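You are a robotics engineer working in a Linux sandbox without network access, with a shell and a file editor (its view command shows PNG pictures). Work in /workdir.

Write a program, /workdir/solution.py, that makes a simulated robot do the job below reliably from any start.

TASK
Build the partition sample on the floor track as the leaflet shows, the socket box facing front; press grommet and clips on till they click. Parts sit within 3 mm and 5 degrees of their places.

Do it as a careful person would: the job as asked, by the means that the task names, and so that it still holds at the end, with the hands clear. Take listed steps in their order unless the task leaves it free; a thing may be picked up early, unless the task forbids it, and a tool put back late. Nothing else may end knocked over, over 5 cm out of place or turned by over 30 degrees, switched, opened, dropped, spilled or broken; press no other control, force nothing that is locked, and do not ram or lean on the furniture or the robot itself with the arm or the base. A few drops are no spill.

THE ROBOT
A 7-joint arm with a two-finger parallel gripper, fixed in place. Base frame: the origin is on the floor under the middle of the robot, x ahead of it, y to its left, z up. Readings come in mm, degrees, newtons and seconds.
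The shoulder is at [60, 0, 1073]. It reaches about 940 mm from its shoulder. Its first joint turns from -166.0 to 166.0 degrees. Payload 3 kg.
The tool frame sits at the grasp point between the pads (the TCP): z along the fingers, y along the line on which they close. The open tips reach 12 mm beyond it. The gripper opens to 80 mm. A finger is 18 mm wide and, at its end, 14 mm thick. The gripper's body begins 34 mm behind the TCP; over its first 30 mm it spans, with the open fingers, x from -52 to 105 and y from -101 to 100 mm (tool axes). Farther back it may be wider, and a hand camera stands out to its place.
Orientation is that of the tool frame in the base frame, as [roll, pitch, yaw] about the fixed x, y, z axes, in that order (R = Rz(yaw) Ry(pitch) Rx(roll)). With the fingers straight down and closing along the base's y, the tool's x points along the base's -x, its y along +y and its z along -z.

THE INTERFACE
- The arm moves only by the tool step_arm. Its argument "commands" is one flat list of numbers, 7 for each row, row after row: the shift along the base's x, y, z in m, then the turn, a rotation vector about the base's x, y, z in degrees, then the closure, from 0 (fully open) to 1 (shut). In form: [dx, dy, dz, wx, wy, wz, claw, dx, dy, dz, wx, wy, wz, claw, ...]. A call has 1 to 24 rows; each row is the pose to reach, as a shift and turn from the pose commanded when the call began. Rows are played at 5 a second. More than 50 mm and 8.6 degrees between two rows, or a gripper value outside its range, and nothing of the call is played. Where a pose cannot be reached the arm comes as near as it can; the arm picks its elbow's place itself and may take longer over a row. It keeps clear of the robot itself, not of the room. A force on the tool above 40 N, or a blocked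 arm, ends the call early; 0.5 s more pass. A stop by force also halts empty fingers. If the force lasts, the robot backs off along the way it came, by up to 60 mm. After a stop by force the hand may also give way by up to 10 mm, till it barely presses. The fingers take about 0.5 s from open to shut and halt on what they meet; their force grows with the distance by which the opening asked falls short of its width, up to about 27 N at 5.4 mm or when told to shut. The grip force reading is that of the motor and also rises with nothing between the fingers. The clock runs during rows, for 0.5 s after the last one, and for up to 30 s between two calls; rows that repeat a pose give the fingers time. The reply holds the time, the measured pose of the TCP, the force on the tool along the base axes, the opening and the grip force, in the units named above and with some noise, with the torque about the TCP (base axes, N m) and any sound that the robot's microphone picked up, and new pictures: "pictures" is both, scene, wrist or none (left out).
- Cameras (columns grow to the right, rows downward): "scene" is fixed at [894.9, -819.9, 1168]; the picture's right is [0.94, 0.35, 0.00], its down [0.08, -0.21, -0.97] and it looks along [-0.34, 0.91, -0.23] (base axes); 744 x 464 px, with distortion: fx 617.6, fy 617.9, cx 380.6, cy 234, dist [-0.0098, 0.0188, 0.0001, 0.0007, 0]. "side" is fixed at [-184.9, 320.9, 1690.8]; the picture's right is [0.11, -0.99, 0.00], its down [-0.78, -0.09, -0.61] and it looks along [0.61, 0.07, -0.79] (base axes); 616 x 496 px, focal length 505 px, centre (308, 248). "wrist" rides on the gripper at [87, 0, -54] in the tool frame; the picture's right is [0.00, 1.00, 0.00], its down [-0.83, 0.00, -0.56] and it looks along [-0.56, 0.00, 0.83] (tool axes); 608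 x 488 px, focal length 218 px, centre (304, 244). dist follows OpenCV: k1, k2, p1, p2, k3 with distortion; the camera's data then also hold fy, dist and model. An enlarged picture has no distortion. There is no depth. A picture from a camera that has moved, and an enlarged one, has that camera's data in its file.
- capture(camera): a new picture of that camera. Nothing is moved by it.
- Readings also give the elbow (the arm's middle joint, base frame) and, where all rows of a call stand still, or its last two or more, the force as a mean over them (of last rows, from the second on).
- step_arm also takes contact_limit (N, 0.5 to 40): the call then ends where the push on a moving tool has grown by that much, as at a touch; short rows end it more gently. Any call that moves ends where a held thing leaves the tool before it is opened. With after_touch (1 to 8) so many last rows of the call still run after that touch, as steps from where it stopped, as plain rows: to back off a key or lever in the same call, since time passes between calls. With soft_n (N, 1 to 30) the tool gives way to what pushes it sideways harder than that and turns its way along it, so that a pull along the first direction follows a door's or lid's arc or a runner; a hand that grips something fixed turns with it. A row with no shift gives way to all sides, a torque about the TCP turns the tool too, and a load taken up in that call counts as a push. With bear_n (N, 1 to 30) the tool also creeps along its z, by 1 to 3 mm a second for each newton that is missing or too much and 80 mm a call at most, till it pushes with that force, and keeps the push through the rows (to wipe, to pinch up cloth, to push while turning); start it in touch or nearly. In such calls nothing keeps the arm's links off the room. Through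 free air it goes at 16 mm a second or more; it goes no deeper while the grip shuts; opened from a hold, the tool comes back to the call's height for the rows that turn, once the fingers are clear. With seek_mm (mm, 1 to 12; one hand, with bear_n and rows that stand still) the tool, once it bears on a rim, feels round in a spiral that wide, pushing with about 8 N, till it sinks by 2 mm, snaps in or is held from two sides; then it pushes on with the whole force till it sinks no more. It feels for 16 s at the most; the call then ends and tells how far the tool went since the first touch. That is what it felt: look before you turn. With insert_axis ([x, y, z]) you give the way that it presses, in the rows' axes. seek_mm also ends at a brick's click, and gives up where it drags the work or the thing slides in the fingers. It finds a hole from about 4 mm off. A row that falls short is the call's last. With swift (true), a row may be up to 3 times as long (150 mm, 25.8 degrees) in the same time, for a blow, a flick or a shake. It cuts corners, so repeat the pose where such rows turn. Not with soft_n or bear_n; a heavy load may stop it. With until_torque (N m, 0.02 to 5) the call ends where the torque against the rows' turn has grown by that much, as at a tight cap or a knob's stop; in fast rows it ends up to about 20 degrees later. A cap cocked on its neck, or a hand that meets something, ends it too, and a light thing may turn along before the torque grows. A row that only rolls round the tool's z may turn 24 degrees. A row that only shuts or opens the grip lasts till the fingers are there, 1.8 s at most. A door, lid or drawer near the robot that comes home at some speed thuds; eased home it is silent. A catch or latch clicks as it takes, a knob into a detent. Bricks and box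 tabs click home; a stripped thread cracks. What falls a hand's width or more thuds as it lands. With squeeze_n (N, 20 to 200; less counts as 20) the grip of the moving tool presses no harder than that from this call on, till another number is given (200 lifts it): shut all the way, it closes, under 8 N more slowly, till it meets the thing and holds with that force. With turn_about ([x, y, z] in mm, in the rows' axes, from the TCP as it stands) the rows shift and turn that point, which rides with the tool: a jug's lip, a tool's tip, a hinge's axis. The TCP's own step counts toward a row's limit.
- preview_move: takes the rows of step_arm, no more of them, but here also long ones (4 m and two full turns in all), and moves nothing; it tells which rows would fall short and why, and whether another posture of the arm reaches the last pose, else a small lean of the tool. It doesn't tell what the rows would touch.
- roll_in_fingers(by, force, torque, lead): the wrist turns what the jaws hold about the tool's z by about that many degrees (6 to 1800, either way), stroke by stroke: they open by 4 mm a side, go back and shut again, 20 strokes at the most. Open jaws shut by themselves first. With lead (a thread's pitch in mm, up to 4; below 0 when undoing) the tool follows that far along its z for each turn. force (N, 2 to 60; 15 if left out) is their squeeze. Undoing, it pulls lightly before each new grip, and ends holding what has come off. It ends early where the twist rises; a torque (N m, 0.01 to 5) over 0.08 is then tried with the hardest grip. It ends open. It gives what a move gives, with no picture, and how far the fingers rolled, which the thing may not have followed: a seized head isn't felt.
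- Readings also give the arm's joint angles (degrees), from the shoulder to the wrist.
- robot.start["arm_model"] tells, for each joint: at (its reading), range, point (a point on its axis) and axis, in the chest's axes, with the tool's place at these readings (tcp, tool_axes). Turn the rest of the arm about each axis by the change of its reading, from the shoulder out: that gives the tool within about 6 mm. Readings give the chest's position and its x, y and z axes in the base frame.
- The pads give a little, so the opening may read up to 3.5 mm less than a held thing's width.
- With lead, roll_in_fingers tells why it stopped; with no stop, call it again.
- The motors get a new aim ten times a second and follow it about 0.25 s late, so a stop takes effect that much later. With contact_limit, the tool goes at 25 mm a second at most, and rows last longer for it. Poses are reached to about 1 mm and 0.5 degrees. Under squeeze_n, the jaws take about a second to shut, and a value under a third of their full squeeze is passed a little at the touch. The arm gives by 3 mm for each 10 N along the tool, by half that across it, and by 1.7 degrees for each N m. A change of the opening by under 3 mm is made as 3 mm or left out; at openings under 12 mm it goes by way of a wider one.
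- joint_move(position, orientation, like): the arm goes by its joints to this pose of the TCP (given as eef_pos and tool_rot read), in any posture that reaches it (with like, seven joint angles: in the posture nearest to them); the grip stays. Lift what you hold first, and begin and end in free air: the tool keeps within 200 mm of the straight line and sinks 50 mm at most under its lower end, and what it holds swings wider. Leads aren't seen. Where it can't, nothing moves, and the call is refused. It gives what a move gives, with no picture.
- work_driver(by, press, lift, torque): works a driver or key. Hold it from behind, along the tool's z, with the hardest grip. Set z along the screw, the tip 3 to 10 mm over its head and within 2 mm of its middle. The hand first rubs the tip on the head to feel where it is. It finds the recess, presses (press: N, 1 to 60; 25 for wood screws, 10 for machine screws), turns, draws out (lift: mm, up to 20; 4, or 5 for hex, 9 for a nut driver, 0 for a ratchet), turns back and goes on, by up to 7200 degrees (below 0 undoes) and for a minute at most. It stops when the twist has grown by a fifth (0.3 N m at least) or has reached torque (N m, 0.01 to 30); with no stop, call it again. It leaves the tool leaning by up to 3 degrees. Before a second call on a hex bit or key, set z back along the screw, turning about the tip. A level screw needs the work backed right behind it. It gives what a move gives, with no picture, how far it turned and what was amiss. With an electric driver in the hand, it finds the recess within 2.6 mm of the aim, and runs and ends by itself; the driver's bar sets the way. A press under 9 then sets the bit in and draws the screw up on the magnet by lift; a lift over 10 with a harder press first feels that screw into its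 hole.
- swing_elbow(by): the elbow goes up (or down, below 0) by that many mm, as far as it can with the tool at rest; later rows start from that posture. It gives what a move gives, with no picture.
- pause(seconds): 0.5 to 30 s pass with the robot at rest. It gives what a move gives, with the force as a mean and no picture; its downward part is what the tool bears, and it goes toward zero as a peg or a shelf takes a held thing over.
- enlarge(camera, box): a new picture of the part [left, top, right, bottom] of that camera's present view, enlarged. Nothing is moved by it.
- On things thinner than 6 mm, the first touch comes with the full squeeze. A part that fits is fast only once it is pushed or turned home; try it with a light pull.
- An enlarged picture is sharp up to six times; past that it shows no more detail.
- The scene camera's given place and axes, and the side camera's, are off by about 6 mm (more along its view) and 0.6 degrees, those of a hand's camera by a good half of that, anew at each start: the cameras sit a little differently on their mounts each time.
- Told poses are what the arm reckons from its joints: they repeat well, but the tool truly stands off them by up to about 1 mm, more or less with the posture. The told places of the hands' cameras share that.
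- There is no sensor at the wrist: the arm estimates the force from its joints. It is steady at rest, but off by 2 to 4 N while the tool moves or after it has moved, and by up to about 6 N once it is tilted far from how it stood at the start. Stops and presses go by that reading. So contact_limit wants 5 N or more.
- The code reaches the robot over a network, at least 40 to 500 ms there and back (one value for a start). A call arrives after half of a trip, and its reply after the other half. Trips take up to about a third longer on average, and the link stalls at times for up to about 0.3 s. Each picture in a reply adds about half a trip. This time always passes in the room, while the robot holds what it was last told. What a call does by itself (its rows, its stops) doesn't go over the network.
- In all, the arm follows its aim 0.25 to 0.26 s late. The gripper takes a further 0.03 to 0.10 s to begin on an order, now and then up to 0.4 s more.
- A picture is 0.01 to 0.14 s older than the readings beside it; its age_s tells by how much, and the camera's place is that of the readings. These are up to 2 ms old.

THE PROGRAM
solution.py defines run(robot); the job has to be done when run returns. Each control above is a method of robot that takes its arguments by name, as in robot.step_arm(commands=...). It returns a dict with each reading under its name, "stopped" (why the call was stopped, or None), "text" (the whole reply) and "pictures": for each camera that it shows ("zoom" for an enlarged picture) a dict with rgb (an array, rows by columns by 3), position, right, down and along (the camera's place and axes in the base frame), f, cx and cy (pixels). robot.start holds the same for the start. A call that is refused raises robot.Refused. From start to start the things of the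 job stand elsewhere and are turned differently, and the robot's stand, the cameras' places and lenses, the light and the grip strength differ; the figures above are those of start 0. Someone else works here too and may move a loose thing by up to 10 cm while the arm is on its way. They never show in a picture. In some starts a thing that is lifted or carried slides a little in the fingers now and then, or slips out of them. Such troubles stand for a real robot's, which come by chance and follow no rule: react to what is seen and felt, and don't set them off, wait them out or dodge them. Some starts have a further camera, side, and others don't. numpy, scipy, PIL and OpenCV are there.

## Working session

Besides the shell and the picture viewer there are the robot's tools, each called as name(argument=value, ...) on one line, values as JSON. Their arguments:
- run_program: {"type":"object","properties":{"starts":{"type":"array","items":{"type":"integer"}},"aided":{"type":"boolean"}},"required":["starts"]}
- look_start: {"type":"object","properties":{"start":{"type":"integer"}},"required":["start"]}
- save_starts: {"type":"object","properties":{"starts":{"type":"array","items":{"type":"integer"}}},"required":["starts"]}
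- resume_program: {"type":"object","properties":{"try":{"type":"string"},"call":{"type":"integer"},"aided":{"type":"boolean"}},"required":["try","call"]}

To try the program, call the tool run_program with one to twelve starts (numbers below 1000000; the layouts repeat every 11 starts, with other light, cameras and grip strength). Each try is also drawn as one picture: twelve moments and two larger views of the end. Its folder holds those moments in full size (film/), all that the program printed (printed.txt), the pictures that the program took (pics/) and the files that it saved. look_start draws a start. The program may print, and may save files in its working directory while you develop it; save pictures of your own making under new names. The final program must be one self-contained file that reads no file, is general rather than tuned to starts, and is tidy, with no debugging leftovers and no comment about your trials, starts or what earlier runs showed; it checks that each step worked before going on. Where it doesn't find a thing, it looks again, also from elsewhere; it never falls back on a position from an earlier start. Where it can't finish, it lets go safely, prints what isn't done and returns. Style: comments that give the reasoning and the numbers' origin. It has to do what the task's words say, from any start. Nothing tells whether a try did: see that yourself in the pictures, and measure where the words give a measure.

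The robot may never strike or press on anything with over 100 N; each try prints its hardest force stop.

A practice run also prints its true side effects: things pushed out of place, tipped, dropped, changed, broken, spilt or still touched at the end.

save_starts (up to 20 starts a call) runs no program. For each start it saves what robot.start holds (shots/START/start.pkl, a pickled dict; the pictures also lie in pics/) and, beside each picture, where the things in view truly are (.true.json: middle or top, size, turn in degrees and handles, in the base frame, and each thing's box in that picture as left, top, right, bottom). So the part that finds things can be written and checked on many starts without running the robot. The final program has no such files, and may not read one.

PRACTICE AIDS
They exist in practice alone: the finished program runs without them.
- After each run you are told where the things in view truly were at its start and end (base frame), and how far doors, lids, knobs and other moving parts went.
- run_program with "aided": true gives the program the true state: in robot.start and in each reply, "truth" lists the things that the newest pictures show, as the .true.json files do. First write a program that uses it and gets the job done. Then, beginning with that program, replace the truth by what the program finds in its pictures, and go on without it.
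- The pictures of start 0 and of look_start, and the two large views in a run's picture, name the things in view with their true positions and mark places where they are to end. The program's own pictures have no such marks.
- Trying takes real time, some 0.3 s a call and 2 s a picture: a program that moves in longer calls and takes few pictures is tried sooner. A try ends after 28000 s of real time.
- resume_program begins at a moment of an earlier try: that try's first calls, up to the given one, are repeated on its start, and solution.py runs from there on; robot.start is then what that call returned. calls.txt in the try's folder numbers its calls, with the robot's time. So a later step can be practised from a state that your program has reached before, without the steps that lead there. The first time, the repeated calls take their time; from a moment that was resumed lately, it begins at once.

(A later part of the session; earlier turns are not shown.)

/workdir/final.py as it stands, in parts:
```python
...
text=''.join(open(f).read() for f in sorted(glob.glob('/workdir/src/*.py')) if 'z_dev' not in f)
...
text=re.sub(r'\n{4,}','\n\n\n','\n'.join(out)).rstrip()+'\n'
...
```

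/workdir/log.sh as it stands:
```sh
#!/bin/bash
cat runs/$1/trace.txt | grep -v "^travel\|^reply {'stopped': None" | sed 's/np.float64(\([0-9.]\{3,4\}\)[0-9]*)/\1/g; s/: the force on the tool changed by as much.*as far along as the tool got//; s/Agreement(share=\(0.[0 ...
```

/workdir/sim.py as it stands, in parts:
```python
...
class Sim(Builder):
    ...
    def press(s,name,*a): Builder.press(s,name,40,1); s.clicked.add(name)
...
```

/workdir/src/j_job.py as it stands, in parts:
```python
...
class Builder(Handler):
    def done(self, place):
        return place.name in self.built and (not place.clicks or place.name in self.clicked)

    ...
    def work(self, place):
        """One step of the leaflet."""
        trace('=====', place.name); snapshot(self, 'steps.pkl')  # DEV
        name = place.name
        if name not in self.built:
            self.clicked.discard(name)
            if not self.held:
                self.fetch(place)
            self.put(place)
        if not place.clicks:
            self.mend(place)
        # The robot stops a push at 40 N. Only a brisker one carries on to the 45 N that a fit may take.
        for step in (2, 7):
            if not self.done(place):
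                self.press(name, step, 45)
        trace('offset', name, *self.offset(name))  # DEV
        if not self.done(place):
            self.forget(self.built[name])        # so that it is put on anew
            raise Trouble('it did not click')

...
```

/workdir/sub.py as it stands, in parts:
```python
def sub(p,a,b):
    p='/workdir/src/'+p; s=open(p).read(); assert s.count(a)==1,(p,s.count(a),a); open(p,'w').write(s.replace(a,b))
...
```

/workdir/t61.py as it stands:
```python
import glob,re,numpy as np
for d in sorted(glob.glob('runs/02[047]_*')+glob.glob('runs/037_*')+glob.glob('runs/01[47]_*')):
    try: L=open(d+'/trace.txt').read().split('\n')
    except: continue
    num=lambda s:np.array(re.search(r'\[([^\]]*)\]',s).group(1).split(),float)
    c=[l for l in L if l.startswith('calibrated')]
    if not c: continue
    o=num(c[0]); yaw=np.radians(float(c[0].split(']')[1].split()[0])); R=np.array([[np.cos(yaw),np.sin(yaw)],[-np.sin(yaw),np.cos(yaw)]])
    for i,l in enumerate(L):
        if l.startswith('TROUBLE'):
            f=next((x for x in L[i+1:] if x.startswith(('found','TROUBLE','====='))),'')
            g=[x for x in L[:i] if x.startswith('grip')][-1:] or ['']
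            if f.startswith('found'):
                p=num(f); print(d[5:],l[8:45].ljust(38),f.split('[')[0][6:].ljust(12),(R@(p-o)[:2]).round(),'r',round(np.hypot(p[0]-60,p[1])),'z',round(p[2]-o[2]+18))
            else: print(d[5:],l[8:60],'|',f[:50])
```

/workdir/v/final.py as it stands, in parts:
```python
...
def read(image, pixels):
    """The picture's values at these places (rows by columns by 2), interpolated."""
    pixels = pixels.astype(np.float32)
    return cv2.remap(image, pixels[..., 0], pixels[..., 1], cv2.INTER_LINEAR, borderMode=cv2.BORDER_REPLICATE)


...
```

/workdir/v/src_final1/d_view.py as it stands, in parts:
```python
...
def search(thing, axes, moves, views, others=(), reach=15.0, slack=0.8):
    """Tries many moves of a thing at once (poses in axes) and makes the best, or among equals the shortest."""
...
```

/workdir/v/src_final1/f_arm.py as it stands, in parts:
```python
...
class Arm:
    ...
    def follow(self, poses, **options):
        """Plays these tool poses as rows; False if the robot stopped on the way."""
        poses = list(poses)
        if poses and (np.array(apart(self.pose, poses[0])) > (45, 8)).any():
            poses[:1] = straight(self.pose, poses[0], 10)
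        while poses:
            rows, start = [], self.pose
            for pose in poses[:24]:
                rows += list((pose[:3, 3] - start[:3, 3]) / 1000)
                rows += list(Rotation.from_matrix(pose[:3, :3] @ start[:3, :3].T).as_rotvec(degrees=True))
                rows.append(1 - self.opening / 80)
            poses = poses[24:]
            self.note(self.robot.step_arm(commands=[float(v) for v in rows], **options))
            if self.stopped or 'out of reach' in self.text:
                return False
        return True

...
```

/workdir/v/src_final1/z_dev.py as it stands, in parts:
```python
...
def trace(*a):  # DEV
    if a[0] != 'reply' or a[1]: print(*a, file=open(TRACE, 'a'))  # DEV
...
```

```bash
cd /workdir && ./log.sh 051_start95 170 | grep -v "^hunt\|^base\|^reply" | head -90
```

```text
 clip [-0.09 -0.41 0.66 -0.39 -0.03 0.41] A(0.28 163/163)
MEASURED left clip [0.85 0.48 4.7 ] 28.401098144994407 A(0.73 665/669) [1, 2, 3]
===== left clip
press left clip over home 7.31 [-1. 0.4 14. ] None 0
press left clip over home 7.21 [-4.7 0.4 18.8] None 0
press left clip over home 7.21 [-5.9 -0.7 23.7] None 0
press left clip over home 7.11 [-5.2 -2.2 27.5] None 0
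press left clip over home 7.11 [-6.2 -2.7 32.2] None 0
press left clip over home 7.11 [-7.2 -3.2 36.7] None 0
press left clip over home 7.21 [-0.8 0.5 3. ] stopped in row 1: the force on the tool passed its limit at 43 N (the readings are from after the stop); the commanded pose 
 clip [ 0.21 -0.41 0.02 -0.12 -0.01 -0.26] A(0.28 176/208)
MEASURED left clip [-0.01 -0.02 6.98] 24.89783666448817 A(0.63 645/647) [4, 5, 6]
press left clip over home 9.02 [-4.8 -0.5 21.6] None 0
press left clip over home 9.02 [-7.8 -3. 36.9] None 0
press left clip over home 8.82 [ 0.4 -0.6 1.5] stopped in row 1: the force on the tool passed its limit at 53 N (the readings are from after the stop); the commanded pose
 clip [-0.68 0.06 0.07 0.01 0.84 -0.5 ] A(0.28 168/208)
MEASURED left clip [0.53 0.02 6.81] 26.097531384082497 A(0.71 645/647) [7, 8, 9]
offset left clip [0.53 0.02 6.81] 26.097531384082497
TROUBLE it did not click None
===== left clip
confirm clip [-0.35 -0.99 -0.66 0.15 -0.43 -0.11] A(0.80 231/232) 0.82 10
confirm clip [ 0.77 -0.22 0.18 -0.34 -1.52 0.2 ] A(0.92 231/232) 0.86 11
grip clip 22.0 23.1 33.9 [-0.3 0.4 -0.6] off [-0.5 0.25 0.38 0.45 -0.29 0.02]
hold clip [ 0.92 -0.65 -1.03 0. 0.26 -0.22] 0.59 135 12 23.1 0 [0.56 0.55 0.52]
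hold clip [ 0.28 0.73 -0.24 0.01 -0.3 0.02] 0.57 133 14 23.1 1 [0.56 0.56 0.47]
 head track [ 1.01 -0. -0. 0. -0. 0. ] A(0.76 215/503)
down left clip aim [0.58 0.73] height 8.8 stopped in row 12 [ 0.7 -0.3 2.3] [0.24 0.04 0.03] 23.1 0
hold clip [-0.36 0.01 0.06 -0. 0.63 0.13] 0.60 133 15 23.1 0 [0.59 0.58 0.58]
heights 8.292148202230521 8.757397048704538 9.222428749256437
hold clip [ 0.02 0.45 0.15 -0. -0.46 -0.09] 0.59 135 16 23.1 0 [0.58 0.56 0.56]
 head track [ 1.34 0. -0. 0. 0. 0. ] A(0.79 215/501)
down left clip aim [0.91 0.73] height 4.6 None [ 0.1 -1. 3.8] [ 0.17 -0.09 -0.04] 23.1 0
hold clip [-0.06 -0.35 -0.14 -0. -0.1 0.09] 0.59 133 17 23.1 1 [0.58 0.58 0.58]
heights 4.664643728951432 4.694387913277987 4.724119790961225
 clip [-1.78 -0.57 -2.25 0.44 -0.12 0.29] A(0.86 163/163)
MEASURED left clip [-0.08 0.15 1.93] 0.19425011298708378 A(0.83 588/603) [18, 19, 20]
press left clip over home 2.66 [ 0.2 -0.2 1.4] None 0
press left clip over home 1.96 [-0.4 0.3 3.7] None 0
press left clip over home 1.96 [-1.2 -0.2 8.1] None 0
press left clip over home 1.76 [-1.9 0.6 12.3] None 0
press left clip over home 1.56 [-3.6 -0.1 16.4] None 0
press left clip over home 0.66 [-4.8 -2.5 19.8] None 1
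 clip [-1.69 0.35 -0.53 0.11 -0.27 0.01] A(0.92 167/208)
offset left clip [-1.76 0.32 0. ] 0.2941368255602294
===== right clip
detour clip cost 2.7 11.0 16.0 [-8.49 -1.5 25.5 ]
confirm clip [ 0.17 -0.04 -0.46 -0.03 -0.01 -0.32] A(0.94 170/170) 0.92 22
confirm clip [-0.3 0.36 -0.08 -0.04 0.03 0.05] A(0.96 156/156) 0.72 23
grip clip 11.0 10.6 33.4 [-0.2 -0.2 0.3] off [ 0.37 -1.19 0.12 -0.33 -0.25 0.25]
hold clip [-0.04 -0.43 -0.05 0.01 -0.11 -0.1 ] 0.97 109 24 10.6 2 [0.96 0.96 0.96]
skim 58 24 24
skimmed [-0.38 0.02 0.08 0.31 -0.09 0.18] [ -8.5 38.5 -17.9 102.4 16.2 43.4 -4.6] 
hold clip [ 1. 0.55 -0.08 0. 0.07 0.02] 0.95 110 25 10.6 0 [0.93 0.93 0.93]
set down [-0.36 -0.16 0.61 -0.33 0.11 -0.18] None [-0.3 1.1 0.4]
lies [-0.03 1.66 1.02 -0.82 -0. -0. ]
confirm clip [-0.07 -0.02 -0.02 -0.01 0.12 0.02] A(0.95 162/162) 0.97 27
detour clip cost 15.6 4.2 9.5 [-18.02 42.5 10.96]
confirm clip [ 0.18 -0.22 0.36 0.18 0.33 0.25] A(0.95 218/218) 0.96 28
confirm clip [-0.19 0.06 -0.33 0.33 -0.17 -0.07] A(0.93 205/205) 0.66 29
grip clip 4.2 2.9 34.1 [-1.7 0.2 1.5] off [-0.4 0.22 0.3 -0.43 0.01 0.27]
hold clip [-1.19 -0.14 1.17 -0.01 2.3 -0.86] 0.92 170 30 2.9 2 [0.9 0.9 0.9]
skim 58 19 19
skimmed [ 0.39 -0.19 -0.59 0.24 -0.03 -0.11] [-11.5 51.7 -17.9 79.3 14.9 92.4 -2.6] 
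hold clip [ 0.14 0.26 0.26 0. -0.11 -0.11] 0.90 170 31 2.9 2 [0.9 0.9 0.9]
set down [-0.23 0.12 -0.23 0.13 -0.27 -0.08] None [-0.5 2. -0.5]
lies [ 0.41 0.34 -0.34 0. 0. -1.91]
confirm clip [ 0.05 0.23 -0.07 1. -0.09 0.05] A(0.92 127/127) 0.96 33
plan right clip cost 5.2 22.0 12.0 [ 0. 20.41 30.98]
confirm clip [ 0.41 -1.32 0.07 -0.4 0.15 -0.02] A(0.93 165/165) 0.93 34
confirm clip [-0.16 -0.14 0.2 -0.43 -0.02 -0.01] A(0.94 163/163) 0.96 35
grip clip 22.0 21.4 20.2 [-0.8 0.6 0.6] off [-0.31 -0.3 -0.28 -0.22 -0.26 -0.01]
hold clip [-0.14 -0.12 -0.36 0. -0.22 -0.34] 0.92 115 36 21.4 1 [0.91 0.91 0.91]
skim 58 7 20
skimmed [ 0.03 -0.38 -0.17 -0.42 0.03 0.31] [ -17.2 18.7 3.2 134.9 0.5 27. -113. ] 
skim 122 1 14
hold clip [ 0.29 -0.59 0.42 0.01 0.28 0.02] 0.95 127 38 21.4 2 [0.94 0.94 0.94]
 head track [-0.05 -0. -0. -0. -0. 0. ] A(0.83 211/490)
down right clip aim [-0.48 0.61] height 3.8 None [ 0. -0.2 1.6] [0.23 0.02 0.05] 21.4 1
hold clip [-0.1 -0.39 -0.08 0.01 -0.15 0.03] 0.91 129 39 21.4 1 [0.91 0.91 0.91]
heights 3.871583712083151 3.9600178551166825 4.048423666195561
 clip [ 0.22 -0.47 -2.59 0.42 0.08 -0.1 ] A(0.94 163/163)
press right clip over home 2.38 [-0.1 0.2 1.7] None 1
press right clip over home 0.98 [-0.8 0.1 4. ] None 1
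press right clip over home 0.98 [-0.8 0.4 6.6] None 1
press right clip over home 0.88 [ 0.2 1.1 11. ] None 1
press right clip over home -0.02 [-1.5 0.5 13.5] None 2
 clip [-1.43 0.07 -0.35 0.17 0.08 -0.15] A(0.89 160/208)
offset right clip [-1.41 0.02 0. ] 0.24693426116109665
cpu 64.221324921
```

```bash
cd /workdir && python3 - <<'E'
from sub import *
sub('j_job.py',"""        for step in (2, 7):
            if not self.done(place):
                self.press(name, step, 45)
""","""        # A part that leans by over 15 degrees has missed its seat, and no push would help.
        for step in (2, 7):
            if not self.done(place) and self.built[name].pose[2, 2] > np.cos(np.radians(15)):
                self.press(name, step, 45)
""")
sub('f_arm.py',"""            if self.stopped or 'out of reach' in self.text:
""","""            if 'out of reach' in self.text: trace('SHORT', self.text[:200], self.joints)  # DEV
            if self.stopped or 'out of reach' in self.text:
""")
E
./build.sh; python3 final.py; (OMP_NUM_THREADS=1 python3 -u sim.py 1 5 > v/o1 2>&1 & OMP_NUM_THREADS=1 python3 -u sim.py 4 9 > v/o2 2>&1; wait; cat v/o1 v/o2 | grep -v "^    ")
```

```text
unused: ['run']
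2568 lines; 0 over 120; leftovers: []
1 True 17 takes 2309 rows 93s []
5 True 15 takes 2097 rows 58s []
4 True 16 takes 2060 rows 71s []
9 True 16 takes 2120 rows 59s []
```

run_program(starts=[102,103,104,105,106,107,108,109,110,111,112], aided=false)

```text
start 102: the program ran to its end; ended at 1726 s after 901 calls; force stops 0; side effects: none; picture: runs/052_start102/film.png
truly, at the start (base frame, mm): steel stud middle [-12.0, 651.0, 805.0], turned -159.0 degrees; steel stud middle [134.0, 697.0, 805.0], turned 126.0 degrees; steel stud middle [293.0, 820.0, 805.0], turned 70.0 degrees; wool slab middle [679.0, 451.0, 793.0], turned -129.0 degrees; blue socket box middle [764.0, 410.0, 782.0], turned 126.0 degrees; head track middle [270.0, 340.0, 757.0], turned -41.0 degrees; white conduit middle [598.0, 244.0, 793.0], turned -135.0 degrees; green plasterboard middle [186.0, 716.0, 815.0], turned -45.0 degrees; pink plasterboard middle [231.0, 762.0, 815.0], turned -45.0 degrees; black grommet middle [381.0, 354.0, 748.0], turned 91.0 degrees; orange clip middle [566.0, 356.0, 751.0], turned -25.0 degrees; orange clip middle [468.0, 289.0, 751.0], turned -101.0 degrees
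truly, at the end (base frame, mm): steel stud middle [332.0, 559.0, 825.0], turned -45.0 degrees; steel stud middle [488.0, 402.0, 825.0], turned 135.0 degrees; steel stud middle [410.0, 480.0, 825.0], turned -45.0 degrees; wool slab middle [372.0, 519.0, 831.0], turned -45.0 degrees; blue socket box middle [449.0, 441.0, 820.0], turned -45.0 degrees; head track middle [409.0, 481.0, 882.0], turned -45.0 degrees; white conduit middle [449.0, 441.0, 895.0], turned -98.0 degrees; green plasterboard middle [386.0, 458.0, 825.0], turned -45.0 degrees; pink plasterboard middle [433.0, 504.0, 825.0], turned -45.0 degrees; black grommet middle [448.0, 442.0, 893.0], turned 87.0 degrees; orange clip middle [480.0, 410.0, 888.0], turned 135.0 degrees; orange clip middle [339.0, 552.0, 888.0], turned 135.0 degrees
socket box: the box slipped out
conduit: the conduit slipped out
left clip: the clip slipped out
left clip: the clip slipped out
right clip: the clip slipped out

start 103: the program ran to its end; ended at 1219 s after 707 calls; force stops 0; side effects: none; picture: runs/052_start103/film.png
truly, at the start (base frame, mm): steel stud middle [600.0, 575.0, 805.0], turned 28.0 degrees; steel stud middle [118.0, 674.0, 805.0], turned -134.0 degrees; steel stud middle [240.0, 649.0, 805.0], turned -128.0 degrees; wool slab middle [556.0, 701.0, 793.0], turned 70.0 degrees; blue socket box middle [767.0, 286.0, 782.0], turned -94.0 degrees; head track middle [344.0, 491.0, 757.0], turned -59.0 degrees; white conduit middle [668.0, 315.0, 793.0], turned -135.0 degrees; green plasterboard middle [257.0, 787.0, 815.0], turned -45.0 degrees; pink plasterboard middle [302.0, 832.0, 815.0], turned -45.0 degrees; black grommet middle [552.0, 244.0, 748.0], turned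 158.0 degrees; orange clip middle [504.0, 322.0, 751.0], turned -90.0 degrees; orange clip middle [472.0, 231.0, 751.0], turned -133.0 degrees
truly, at the end (base frame, mm): steel stud middle [559.0, 474.0, 825.0], turned 135.0 degrees; steel stud middle [402.0, 630.0, 825.0], turned -45.0 degrees; steel stud middle [481.0, 551.0, 825.0], turned -45.0 degrees; wool slab middle [443.0, 590.0, 831.0], turned -45.0 degrees; blue socket box middle [520.0, 513.0, 820.0], turned -45.0 degrees; head track middle [480.0, 552.0, 882.0], turned -45.0 degrees; white conduit middle [520.0, 513.0, 895.0], turned -129.0 degrees; green plasterboard middle [457.0, 528.0, 825.0], turned -45.0 degrees; pink plasterboard middle [504.0, 575.0, 825.0], turned -45.0 degrees; black grommet middle [519.0, 513.0, 893.0], turned 14.0 degrees; orange clip middle [410.0, 623.0, 888.0], turned -45.0 degrees; orange clip middle [551.0, 481.0, 888.0], turned 135.0 degrees; leaflet middle [768.0, 723.0, 873.0], turned -44.0 degrees

start 104: the program ran to its end; ended at 1219 s after 729 calls; force stops 0; side effects: none; picture: runs/052_start104/film.png
truly, at the start (base frame, mm): steel stud middle [37.0, 671.0, 805.0], turned -46.0 degrees; steel stud middle [161.0, 581.0, 805.0], turned 130.0 degrees; steel stud middle [406.0, 714.0, 805.0], turned 47.0 degrees; wool slab middle [632.0, 119.0, 793.0], turned -66.0 degrees; blue socket box middle [800.0, 156.0, 782.0], turned 179.0 degrees; head track middle [307.0, 353.0, 757.0], turned 126.0 degrees; white conduit middle [668.0, 173.0, 793.0], turned -135.0 degrees; green plasterboard middle [257.0, 646.0, 815.0], turned -45.0 degrees; pink plasterboard middle [302.0, 691.0, 815.0], turned -45.0 degrees; black grommet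 middle [605.0, 221.0, 748.0], turned 1.0 degrees; orange clip middle [446.0, 163.0, 751.0], turned -138.0 degrees; orange clip middle [729.0, 35.0, 751.0], turned 140.0 degrees
truly, at the end (base frame, mm): steel stud middle [403.0, 489.0, 825.0], turned -45.0 degrees; steel stud middle [481.0, 411.0, 825.0], turned -45.0 degrees; steel stud middle [560.0, 332.0, 825.0], turned 135.0 degrees; wool slab middle [442.0, 449.0, 831.0], turned -45.0 degrees; blue socket box middle [520.0, 371.0, 820.0], turned -45.0 degrees; head track middle [481.0, 411.0, 882.0], turned -45.0 degrees; white conduit middle [520.0, 371.0, 895.0], turned 104.0 degrees; green plasterboard middle [457.0, 387.0, 825.0], turned -45.0 degrees; pink plasterboard middle [505.0, 433.0, 825.0], turned -45.0 degrees; black grommet middle [520.0, 372.0, 893.0], turned -19.0 degrees; orange clip middle [552.0, 340.0, 888.0], turned -45.0 degrees; orange clip middle [410.0, 481.0, 888.0], turned -45.0 degrees; leaflet middle [733.0, 549.0, 873.0], turned -32.0 degrees
right clip: the clip is not where it was

start 105: the program ran to its end; ended at 1277 s after 717 calls; force stops 0; side effects: none; picture: runs/052_start105/film.png
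truly, at the start (base frame, mm): steel stud middle [456.0, 574.0, 805.0], turned -169.0 degrees; steel stud middle [320.0, 753.0, 805.0], turned 19.0 degrees; steel stud middle [123.0, 633.0, 805.0], turned -23.0 degrees; wool slab middle [607.0, 370.0, 793.0], turned -121.0 degrees; blue socket box middle [698.0, 316.0, 782.0], turned 8.0 degrees; head track middle [288.0, 393.0, 757.0], turned -69.0 degrees; white conduit middle [597.0, 244.0, 793.0], turned -135.0 degrees; green plasterboard middle [186.0, 716.0, 815.0], turned -45.0 degrees; pink plasterboard middle [231.0, 762.0, 815.0], turned -45.0 degrees; black grommet middle [479.0, 180.0, 748.0], turned -46.0 degrees; orange clip middle [411.0, 231.0, 751.0], turned 12.0 degrees; orange clip middle [759.0, 200.0, 751.0], turned 178.0 degrees
truly, at the end (base frame, mm): steel stud middle [410.0, 481.0, 825.0], turned -45.0 degrees; steel stud middle [489.0, 403.0, 825.0], turned 135.0 degrees; steel stud middle [331.0, 560.0, 825.0], turned -45.0 degrees; wool slab middle [371.0, 519.0, 831.0], turned 135.0 degrees; blue socket box middle [449.0, 442.0, 820.0], turned -46.0 degrees; head track middle [410.0, 482.0, 882.0], turned -45.0 degrees; white conduit middle [449.0, 442.0, 895.0], turned 83.0 degrees; green plasterboard middle [386.0, 458.0, 825.0], turned -45.0 degrees; pink plasterboard middle [433.0, 505.0, 825.0], turned -45.0 degrees; black grommet middle [449.0, 443.0, 893.0], turned -24.0 degrees; orange clip middle [339.0, 552.0, 888.0], turned 134.0 degrees; orange clip middle [481.0, 411.0, 888.0], turned 135.0 degrees; leaflet middle [670.0, 638.0, 873.0], turned -42.0 degrees
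right clip: the clip slipped out

start 106: the program ran to its end; ended at 1192 s after 712 calls; force stops 0; side effects: none; picture: runs/052_start106/film.png
truly, at the start (base frame, mm): steel stud middle [748.0, 341.0, 805.0], turned -125.0 degrees; steel stud middle [436.0, 323.0, 805.0], turned 60.0 degrees; steel stud middle [283.0, 420.0, 805.0], turned -2.0 degrees; wool slab middle [628.0, 141.0, 793.0], turned -176.0 degrees; blue socket box middle [580.0, -168.0, 782.0], turned -60.0 degrees; head track middle [320.0, 88.0, 757.0], turned -108.0 degrees; white conduit middle [445.0, -200.0, 793.0], turned 180.0 degrees; green plasterboard middle [488.0, 425.0, 815.0], turned -90.0 degrees; pink plasterboard middle [552.0, 425.0, 815.0], turned -90.0 degrees; black grommet middle [489.0, -299.0, 748.0], turned 37.0 degrees; orange clip middle [286.0, -246.0, 751.0], turned 29.0 degrees; orange clip middle [635.0, -67.0, 751.0], turned -95.0 degrees
truly, at the end (base frame, mm): steel stud middle [480.0, -11.0, 825.0], turned 90.0 degrees; steel stud middle [480.0, 99.0, 825.0], turned -90.0 degrees; steel stud middle [481.0, 210.0, 825.0], turned -90.0 degrees; wool slab middle [479.0, 154.0, 831.0], turned 90.0 degrees; blue socket box middle [479.0, 44.0, 820.0], turned -90.0 degrees; head track middle [480.0, 100.0, 882.0], turned -90.0 degrees; white conduit middle [480.0, 44.0, 895.0], turned 102.0 degrees; green plasterboard middle [447.0, 100.0, 825.0], turned -90.0 degrees; pink plasterboard middle [513.0, 100.0, 825.0], turned -90.0 degrees; black grommet middle [480.0, 44.0, 893.0], turned 63.0 degrees; orange clip middle [480.0, 0.0, 888.0], turned -90.0 degrees; orange clip middle [481.0, 200.0, 888.0], turned 90.0 degrees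; leaflet middle [814.0, 65.0, 873.0], turned -86.0 degrees
pink board: the pink board slipped out

start 107: the program ran to its end; ended at 1369 s after 674 calls; force stops 0; side effects: none; picture: runs/052_start107/film.png
truly, at the start (base frame, mm): steel stud middle [61.0, 555.0, 805.0], turned 177.0 degrees; steel stud middle [104.0, 661.0, 805.0], turned -25.0 degrees; steel stud middle [296.0, 797.0, 805.0], turned -134.0 degrees; wool slab middle [676.0, 240.0, 793.0], turned 118.0 degrees; blue socket box middle [668.0, 411.0, 782.0], turned 139.0 degrees; head track middle [211.0, 455.0, 757.0], turned 161.0 degrees; white conduit middle [527.0, 315.0, 793.0], turned -135.0 degrees; green plasterboard middle [115.0, 787.0, 815.0], turned -45.0 degrees; pink plasterboard middle [160.0, 832.0, 815.0], turned -45.0 degrees; black grommet middle [430.0, 653.0, 748.0], turned -130.0 degrees; orange clip middle [525.0, 425.0, 751.0], turned -26.0 degrees; orange clip middle [575.0, 231.0, 751.0], turned 53.0 degrees
truly, at the end (base frame, mm): steel stud middle [339.0, 552.0, 825.0], turned -45.0 degrees; steel stud middle [261.0, 630.0, 825.0], turned -45.0 degrees; steel stud middle [418.0, 473.0, 825.0], turned 135.0 degrees; wool slab middle [301.0, 591.0, 831.0], turned -45.0 degrees; blue socket box middle [379.0, 513.0, 820.0], turned -45.0 degrees; head track middle [339.0, 552.0, 882.0], turned -45.0 degrees; white conduit middle [378.0, 513.0, 895.0], turned -15.0 degrees; green plasterboard middle [315.0, 528.0, 825.0], turned -45.0 degrees; pink plasterboard middle [362.0, 576.0, 825.0], turned -45.0 degrees; black grommet middle [378.0, 512.0, 893.0], turned -110.0 degrees; orange clip middle [268.0, 622.0, 888.0], turned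 -46.0 degrees; orange clip middle [410.0, 481.0, 888.0], turned 134.0 degrees; leaflet middle [608.0, 734.0, 873.0], turned -38.0 degrees
grommet: the grommet is not where it was

start 108: the program ran to its end; ended at 1658 s after 895 calls; force stops 0; side effects: none; picture: runs/052_start108/film.png
truly, at the start (base frame, mm): steel stud middle [234.0, 827.0, 805.0], turned 120.0 degrees; steel stud middle [308.0, 647.0, 805.0], turned -48.0 degrees; steel stud middle [196.0, 466.0, 805.0], turned -137.0 degrees; wool slab middle [731.0, 226.0, 793.0], turned 21.0 degrees; blue socket box middle [627.0, 318.0, 782.0], turned 41.0 degrees; head track middle [309.0, 286.0, 757.0], turned 126.0 degrees; white conduit middle [527.0, 244.0, 793.0], turned -135.0 degrees; green plasterboard middle [115.0, 716.0, 815.0], turned -45.0 degrees; pink plasterboard middle [161.0, 762.0, 815.0], turned -45.0 degrees; black grommet middle [413.0, 576.0, 748.0], turned -142.0 degrees; orange clip middle [478.0, 288.0, 751.0], turned 110.0 degrees; orange clip middle [504.0, 154.0, 751.0], turned 103.0 degrees; leaflet middle [571.0, 683.0, 873.0], turned -61.0 degrees
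truly, at the end (base frame, mm): steel stud middle [418.0, 403.0, 825.0], turned 135.0 degrees; steel stud middle [261.0, 560.0, 825.0], turned -45.0 degrees; steel stud middle [340.0, 481.0, 825.0], turned -45.0 degrees; wool slab middle [300.0, 521.0, 831.0], turned -45.0 degrees; blue socket box middle [379.0, 443.0, 820.0], turned -45.0 degrees; head track middle [339.0, 482.0, 882.0], turned -45.0 degrees; white conduit middle [379.0, 442.0, 895.0], turned 135.0 degrees; green plasterboard middle [316.0, 457.0, 825.0], turned -45.0 degrees; pink plasterboard middle [364.0, 504.0, 825.0], turned -45.0 degrees; black grommet middle [379.0, 443.0, 893.0], turned -49.0 degrees; orange clip middle [410.0, 411.0, 888.0], turned -45.0 degrees; orange clip middle [269.0, 552.0, 888.0], turned -44.0 degrees; leaflet middle [571.0, 683.0, 873.0], turned -61.0 degrees
wool: the wool slipped out
left clip: the clip slipped out
left clip: the clip slipped out
left clip: the clip slipped out

start 109: the program ran to its end; ended at 1129 s after 692 calls; force stops 0; side effects: none; picture: runs/052_start109/film.png
truly, at the start (base frame, mm): steel stud middle [81.0, 590.0, 805.0], turned -111.0 degrees; steel stud middle [222.0, 531.0, 805.0], turned -47.0 degrees; steel stud middle [48.0, 749.0, 805.0], turned -152.0 degrees; wool slab middle [590.0, 451.0, 793.0], turned 66.0 degrees; blue socket box middle [646.0, 365.0, 782.0], turned 10.0 degrees; head track middle [205.0, 435.0, 757.0], turned -49.0 degrees; white conduit middle [527.0, 315.0, 793.0], turned -135.0 degrees; green plasterboard middle [115.0, 787.0, 815.0], turned -45.0 degrees; pink plasterboard middle [160.0, 832.0, 815.0], turned -45.0 degrees; black grommet middle [422.0, 645.0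, 748.0], turned -85.0 degrees; orange clip middle [384.0, 298.0, 751.0], turned 144.0 degrees; orange clip middle [593.0, 201.0, 751.0], turned -107.0 degrees
truly, at the end (base frame, mm): steel stud middle [260.0, 630.0, 825.0], turned -45.0 degrees; steel stud middle [418.0, 473.0, 825.0], turned 135.0 degrees; steel stud middle [339.0, 552.0, 825.0], turned -45.0 degrees; wool slab middle [301.0, 590.0, 831.0], turned 135.0 degrees; blue socket box middle [378.0, 513.0, 820.0], turned -46.0 degrees; head track middle [339.0, 552.0, 882.0], turned -45.0 degrees; white conduit middle [378.0, 513.0, 895.0], turned -34.0 degrees; green plasterboard middle [316.0, 528.0, 825.0], turned -45.0 degrees; pink plasterboard middle [362.0, 576.0, 825.0], turned -45.0 degrees; black grommet middle [378.0, 513.0, 893.0], turned 5.0 degrees; orange clip middle [409.0, 481.0, 888.0], turned 135.0 degrees; orange clip middle [268.0, 623.0, 888.0], turned 135.0 degrees; leaflet middle [638.0, 713.0, 873.0], turned -34.0 degrees

start 110: the program ran to its end; ended at 1220 s after 719 calls; force stops 0; side effects: none; picture: runs/052_start110/film.png
truly, at the start (base frame, mm): steel stud middle [417.0, 690.0, 805.0], turned 171.0 degrees; steel stud middle [304.0, 725.0, 805.0], turned -120.0 degrees; steel stud middle [109.0, 526.0, 805.0], turned -143.0 degrees; wool slab middle [785.0, 283.0, 793.0], turned -178.0 degrees; blue socket box middle [700.0, 51.0, 782.0], turned 100.0 degrees; head track middle [248.0, 383.0, 757.0], turned -51.0 degrees; white conduit middle [597.0, 173.0, 793.0], turned -135.0 degrees; green plasterboard middle [186.0, 646.0, 815.0], turned -45.0 degrees; pink plasterboard middle [231.0, 691.0, 815.0], turned -45.0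 degrees; black grommet middle [476.0, 179.0, 748.0], turned 158.0 degrees; orange clip middle [380.0, 161.0, 751.0], turned -118.0 degrees; orange clip middle [580.0, 382.0, 751.0], turned 36.0 degrees
truly, at the end (base frame, mm): steel stud middle [410.0, 411.0, 825.0], turned -45.0 degrees; steel stud middle [331.0, 489.0, 825.0], turned -45.0 degrees; steel stud middle [489.0, 332.0, 825.0], turned 135.0 degrees; wool slab middle [371.0, 448.0, 831.0], turned -45.0 degrees; blue socket box middle [449.0, 371.0, 820.0], turned -45.0 degrees; head track middle [410.0, 410.0, 882.0], turned -45.0 degrees; white conduit middle [450.0, 371.0, 895.0], turned -53.0 degrees; green plasterboard middle [386.0, 387.0, 825.0], turned -45.0 degrees; pink plasterboard middle [433.0, 434.0, 825.0], turned -45.0 degrees; black grommet middle [449.0, 371.0, 893.0], turned -156.0 degrees; orange clip middle [481.0, 340.0, 888.0], turned -45.0 degrees; orange clip middle [339.0, 481.0, 888.0], turned 135.0 degrees; leaflet middle [679.0, 575.0, 873.0], turned -41.0 degrees
right clip: the clip is not where it was

start 111: the program ran to its end; ended at 1661 s after 810 calls; force stops 0; side effects: none; picture: runs/052_start111/film.png
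truly, at the start (base frame, mm): steel stud middle [178.0, 718.0, 805.0], turned 51.0 degrees; steel stud middle [-43.0, 335.0, 805.0], turned 140.0 degrees; steel stud middle [-165.0, 360.0, 805.0], turned 151.0 degrees; wool slab middle [496.0, 398.0, 793.0], turned 157.0 degrees; blue socket box middle [636.0, 641.0, 782.0], turned 130.0 degrees; head track middle [174.0, 387.0, 757.0], turned -7.0 degrees; white conduit middle [550.0, 495.0, 793.0], turned -90.0 degrees; green plasterboard middle [-75.0, 538.0, 815.0], turned 0.0 degrees; pink plasterboard middle [-75.0, 602.0, 815.0], turned 0.0 degrees; black grommet middle [484.0, 503.0, 748.0], turned -71.0 degrees; orange clip middle [431.0, 682.0, 751.0], turned -115.0 degrees; orange clip middle [366.0, 379.0, 751.0], turned 138.0 degrees
truly, at the end (base frame, mm): steel stud middle [140.0, 530.0, 825.0], turned 0.0 degrees; steel stud middle [361.0, 530.0, 825.0], turned 180.0 degrees; steel stud middle [250.0, 530.0, 825.0], turned 0.0 degrees; wool slab middle [196.0, 530.0, 831.0], turned -180.0 degrees; blue socket box middle [305.0, 531.0, 820.0], turned 0.0 degrees; head track middle [249.0, 530.0, 882.0], turned 0.0 degrees; white conduit middle [305.0, 530.0, 895.0], turned -12.0 degrees; green plasterboard middle [249.0, 496.0, 825.0], turned 0.0 degrees; pink plasterboard middle [251.0, 563.0, 825.0], turned 0.0 degrees; black grommet middle [305.0, 530.0, 893.0], turned 13.0 degrees; orange clip middle [349.0, 530.0, 888.0], turned 0.0 degrees; orange clip middle [149.0, 530.0, 888.0], turned 0.0 degrees; leaflet middle [224.0, 876.0, 873.0], turned 0.0 degrees
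grommet: the grommet is not where it was
right clip: there was no way to take the clip

start 112: the program ran to its end; ended at 1235 s after 702 calls; force stops 0; side effects: none; picture: runs/052_start112/film.png
truly, at the start (base frame, mm): steel stud middle [696.0, -361.0, 805.0], turned -143.0 degrees; steel stud middle [659.0, -46.0, 805.0], turned -177.0 degrees; steel stud middle [938.0, -216.0, 805.0], turned -103.0 degrees; wool slab middle [436.0, -560.0, 793.0], turned 157.0 degrees; blue socket box middle [484.0, -656.0, 782.0], turned 90.0 degrees; head track middle [468.0, -193.0, 757.0], turned 29.0 degrees; white conduit middle [315.0, -527.0, 793.0], turned 135.0 degrees; green plasterboard middle [787.0, -115.0, 815.0], turned -135.0 degrees; pink plasterboard middle [832.0, -161.0, 815.0], turned -135.0 degrees; black grommet middle [388.0, -620.0, 748.0], turned 155.0 degrees; orange clip middle [215.0, -467.0, 751.0], turned 138.0 degrees; orange clip middle [255.0, -623.0, 751.0], turned -85.0 degrees
truly, at the end (base frame, mm): steel stud middle [552.0, -340.0, 825.0], turned -135.0 degrees; steel stud middle [630.0, -261.0, 825.0], turned -135.0 degrees; steel stud middle [473.0, -419.0, 825.0], turned 45.0 degrees; wool slab middle [590.0, -302.0, 831.0], turned -135.0 degrees; blue socket box middle [512.0, -379.0, 820.0], turned -135.0 degrees; head track middle [551.0, -340.0, 882.0], turned -135.0 degrees; white conduit middle [512.0, -379.0, 895.0], turned 53.0 degrees; green plasterboard middle [528.0, -315.0, 825.0], turned -135.0 degrees; pink plasterboard middle [575.0, -363.0, 825.0], turned -135.0 degrees; black grommet middle [512.0, -379.0, 893.0], turned -105.0 degrees; orange clip middle [481.0, -411.0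, 888.0], turned -135.0 degrees; orange clip middle [622.0, -269.0, 888.0], turned 45.0 degrees; leaflet middle [792.0, -535.0, 873.0], turned -148.0 degrees
```

```bash
cd /workdir; grep -h "SHORT" runs/052_*/trace.txt | cut -c1-260 | sed 's/  */ /g' | head -20; echo; grep -h "^skimmed" runs/052_*/trace.txt | python3 -c "
import sys,re,numpy as np
A=np.array([[float(x) for x in re.search(r'\[([^\]]*)\]',l).group(1).split()] for l in sys.stdin]); n=np.linalg.norm(A[:,:3],axis=1); print(len(A),np.sort(n)[-22:].round(1))"
for d in runs/052_*; do echo $d $(grep "^down" $d/trace.txt | sed 's/ aim.*//; s/down //' | sort | uniq -c | awk '$1>1' | tr -s ' \n' ' '); done; grep -h "^down .* clip" runs/052_*/trace.txt | sed 's/  */ /g' | cut -c1-70 | awk '{printf "%s | ", $0} NR%2==0{print ""}'; ./log.sh 052_start111 150 | sed -n '/===== right clip/,$p' | grep -v "^hunt\|^base\|^reply\|^press\|^confirm\|^hold"
```

```text
141 [0.9 0.9 0.9 1.  1.  1.  1.  1.  1.  1.  1.  1.  1.1 1.1 1.1 1.1 1.1 1.2
 1.2 1.2 1.2 1.3]
runs/052_start102
runs/052_start103
runs/052_start104 2 conduit 2 socket box
runs/052_start105
runs/052_start106
runs/052_start107
runs/052_start108
runs/052_start109
runs/052_start110 3 right clip
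runs/052_start111
runs/052_start112 2 head track 2 socket box
down left clip aim [-0.18 0.72] height 3.5 None [-1. 0.3 0.4] [ 0.06 - | down right clip aim [-1. -0.12] height 5.1 None [-1. -1.1 3.1] [0.02 0 | 
down left clip aim [-0.78 0.24] height 4.0 None [ 0.2 0.3 -0.7] [-0.06 | down right clip aim [-1.26 0.89] height 4.3 None [ 0.1 0.3 -0.8] [-0.1 | 
down left clip aim [-0.27 0.91] height 3.9 None [-1.4 1.9 -1. ] [-0.1  | down right clip aim [-2.45 1.23] height 4.1 None [-1.7 0.6 -0.2] [-0.1 | 
down left clip aim [-0.19 0.32] height 4.1 None [-0.5 -1.6 -0.8] [ 0.0 | down right clip aim [-0.62 0.47] height 3.9 None [-0.7 -1.7 0.2] [ 0.1 | 
down left clip aim [0.33 0.63] height 4.1 None [0.9 0.2 0.3] [0.02 0.0 | down right clip aim [-0.44 -0.47] height 3.3 None [ 1.5 -0.1 0. ] [0.1 | 
down left clip aim [-0.19 0.47] height 4.1 None [0.4 0.9 0.6] [-0.32 - | down right clip aim [0.03 0.56] height 3.9 None [-0.8 0.5 -0.1] [-0.15 | 
down left clip aim [-1.28 0.41] height 3.8 None [0.2 1.1 1.7] [-0.05 0 | down right clip aim [-1.21 0.76] height 3.9 None [-0.7 0.7 2.6] [-0.27 | 
down left clip aim [-0.45 -0.8 ] height 4.6 None [-0.9 -1.9 -0.5] [ 0. | down right clip aim [-0.28 -0.06] height 3.7 None [ 0.3 -2.6 -0.2] [ 0 | 
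down left clip aim [0.4 0.46] height 3.6 None [ 0.7 0.2 -1.9] [-0.17 0 | down right clip aim [-2.18 0.33] height 6.9 None [-0.6 -1.1 3.1] [-0.0 | 
down right clip aim [-2.26 0.33] height 6.9 stopped in row 12: the for | down right clip aim [-1.05 0.33] height 4.3 None [ 0. 1.2 -1.4] [-0.15 | 
down left clip aim [-0.5 0.11] height 3.5 None [-0.8 1. -0.7] [-0.03 0 | down right clip aim [-0.4 0.58] height 3.9 None [ 0.4 0.3 -0.9] [-0.02 | 
down left clip aim [0.43 0.25] height 3.6 None [0.6 0.6 1.1] [-0.12 0. | down right clip aim [0.16 0.9 ] height 4.5 None [ 2. -0.6 2.7] [0.04 0 | 
===== right clip
detour clip cost 4.2 11.0 16.0 [-10.18 10.38 25.5 ]
grip clip 11.0 10.6 31.8 [-1.2 1.4 -0.6] off [ 0.25 0.14 0.18 0.14 -0.28 -0.22]
skim 58 0 45
skim 122 2 45
set down [-0.44 -0.53 -0.58 0.05 -0.37 0.01] None [ 0. 1.5 -1.5]
lies [ 0.11 -0.51 -0.82 0.07 0. -0. ]
TROUBLE there was no way to take the clip None
===== right clip
detour clip cost 2.3 11.0 16.0 [-8.45 20.59 25.5 ]
grip clip 11.0 10.6 31.8 [-0.2 0.7 -1. ] off [-0.62 0.12 0.47 -0.18 0.14 0.05]
skim 58 28 28
skimmed [-0.25 1.02 -0.53 -0. -0.06 -0.07] [ 94.3 53.7 9.4 73.1 -10.1 52. -164.2] 
set down [ 0.08 0.23 0.21 0.04 -0.02 -0.21] None [0.2 1.7 0.7]
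lies [ 0.15 -1.17 0.36 0.29 0. 0. ]
detour clip cost 16.7 4.2 7.0 [-19.54 -42.5 11.82]
grip clip 4.2 3.0 32.2 [-0.1 -0.6 -1.3] off [-0.42 -0.51 -0.53 0.1 0.14 0.01]
skim 58 8 16
skimmed [-0.39 -0.39 -0.25 0.08 -0.3 -0.21] [111.9 34.1 2. 98.8 9.2 72.1 -58.9] 
skim 122 0 9
set down [-0.29 -0.1 -0.49 -0.22 -0.23 0.23] None [ 1.1 2. -2.3]
lies [-2.6 0.87 -0.12 -0. -0. 1.65]
plan right clip cost 3.6 22.0 12.0 [ 0. 20.41 30.98]
grip clip 22.0 21.3 25.1 [ 0.2 1.7 -1.1] off [-0.43 -0.53 -0.5 0.1 -0.07 -0.13]
skim 58 0 24
skim 122 0 24
 head track [-0.58 -0. -0. 0. -0. 0. ] A(0.52 154/474)
down right clip aim [-0.4 0.58] height 3.9 None [ 0.4 0.3 -0.9] [-0.02 0.08 -0.03] 21.3 2
heights 3.891800221489433 4.184944044836718 4.4779746121022015
 clip [-0.48 -0.81 -2.33 0.06 0.2 0.26] A(0.93 163/163)
 clip [-1.13 -0.07 -0.04 0.15 -0.05 0.07] A(0.90 161/208)
offset right clip [-1.15 -0.11 0. ] 0.16745918221885225
cpu 346.128184925
```

```bash
cd /workdir && sed -i "s#glob.glob('runs/02\[047\]_\*')+glob.glob('runs/037_\*')+glob.glob('runs/01\[47\]_\*')#glob.glob('runs/%s_*'%__import__('sys').argv[1])#" t61.py && python3 t61.py 052
```

```text
052_start102 the arm was stopped on its way stoppe  box          [289. 237.] r 848 z 44
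052_start102 the conduit did not come away stopped  conduit      [300. -35.] r 591 z 54
052_start102 the clip did not come away stopped in  clip         [163. -69.] r 525 z 12
052_start102 the arm was stopped on its way stoppe  clip         [251. -58.] r 554 z 12
052_start102 the clip did not come away stopped in  clip         [194. 147.] r 743 z 17
052_start104 the clip is not where it was None      clip         [ 374. -168.] r 567 z 17
052_start105 the clip did not come away stopped in  clip         [446. -88.] r 612 z 16
052_start106 the pink board did not come away stop  pink board   [-325.   72.] r 650 z 76
052_start107 the grommet is not where it was None   grommet      [-83. 128.] r 768 z 9
052_start108 the arm was stopped on its way stoppe  wool         [373. 106.] r 684 z 53
052_start108 the clip did not come away stopped in  clip         [235. -36.] r 510 z 12
052_start108 the arm was stopped on its way stoppe  clip         [ 347. -101.] r 481 z 17
052_start108 the arm was stopped on its way stoppe  clip         [313.  98.] r 658 z 16
052_start110 the clip is not where it was None      clip         [488.  82.] r 764 z 12
052_start111 the grommet is not where it was None   grommet      [207. -81.] r 600 z 8
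052_start111 there was no way to take the clip None | ===== right clip
```

```bash
cd /workdir && python3 final.py solution.py && wc -l solution.py && md5sum solution.py && grep -n -i "DEV\b\|trace\|open(\|pickle\|truth\|trial\|earlier run\|start [0-9]" solution.py | head -20; python3 -c "import ast;ast.parse(open('solution.py').read());import solution;print('ok')"; awk 'length>120' solution.py | wc -l
```

```text
unused: ['run']
2568 lines; 0 over 120; leftovers: []
2567 solution.py
acbcfe4b6c70fb8540b5565a0fc73619  solution.py
592:class Trace:
654:    traces = [Trace(thing, view, others, 2 * slack) for view in views]
655:    count = sum(t.count for t in traces)
656:    share = float(sum(t.match(slack)[1].sum() for t in traces if t.count)) / max(count, 1)
657:    return Agreement(share, count, sum(t.offered for t in traces))
664:        trace = Trace(thing, view, others, reach)
665:        some = np.arange(0, trace.count, 1 + trace.count // 150)
666:        if not trace.count:
669:        seen = trace.local[some] @ poses[:, :3, :3].transpose(0, 2, 1) + poses[:, None, :3, 3]
671:        across = ((pixels - trace.pixels[some]) * trace.normal[some]).sum(-1)
672:        misses = (trace.offsets[some] - across[..., None]) / trace.scale[some, None] / slack
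673:        score += (trace.trust[some] / (1 + misses ** 2)).max(-1).mean(-1)
693:        traces = [(j, k, Trace(job[0], v, others, 2.5 * slack))
699:            for j, k, trace in traces:
700:                if not trace.count:
703:                miss, weight, seen = trace.match(slack)
704:                slope = trace.slopes(seen)
705:                camera = trace.view.camera
706:                own = slope @ (inv(camera) @ thing.pose_in(trace.view) @ axes)[:3, :3]
707:                rows = np.c_[own, np.cross(apply(inv(axes), trace.local), own),
ok
0
```

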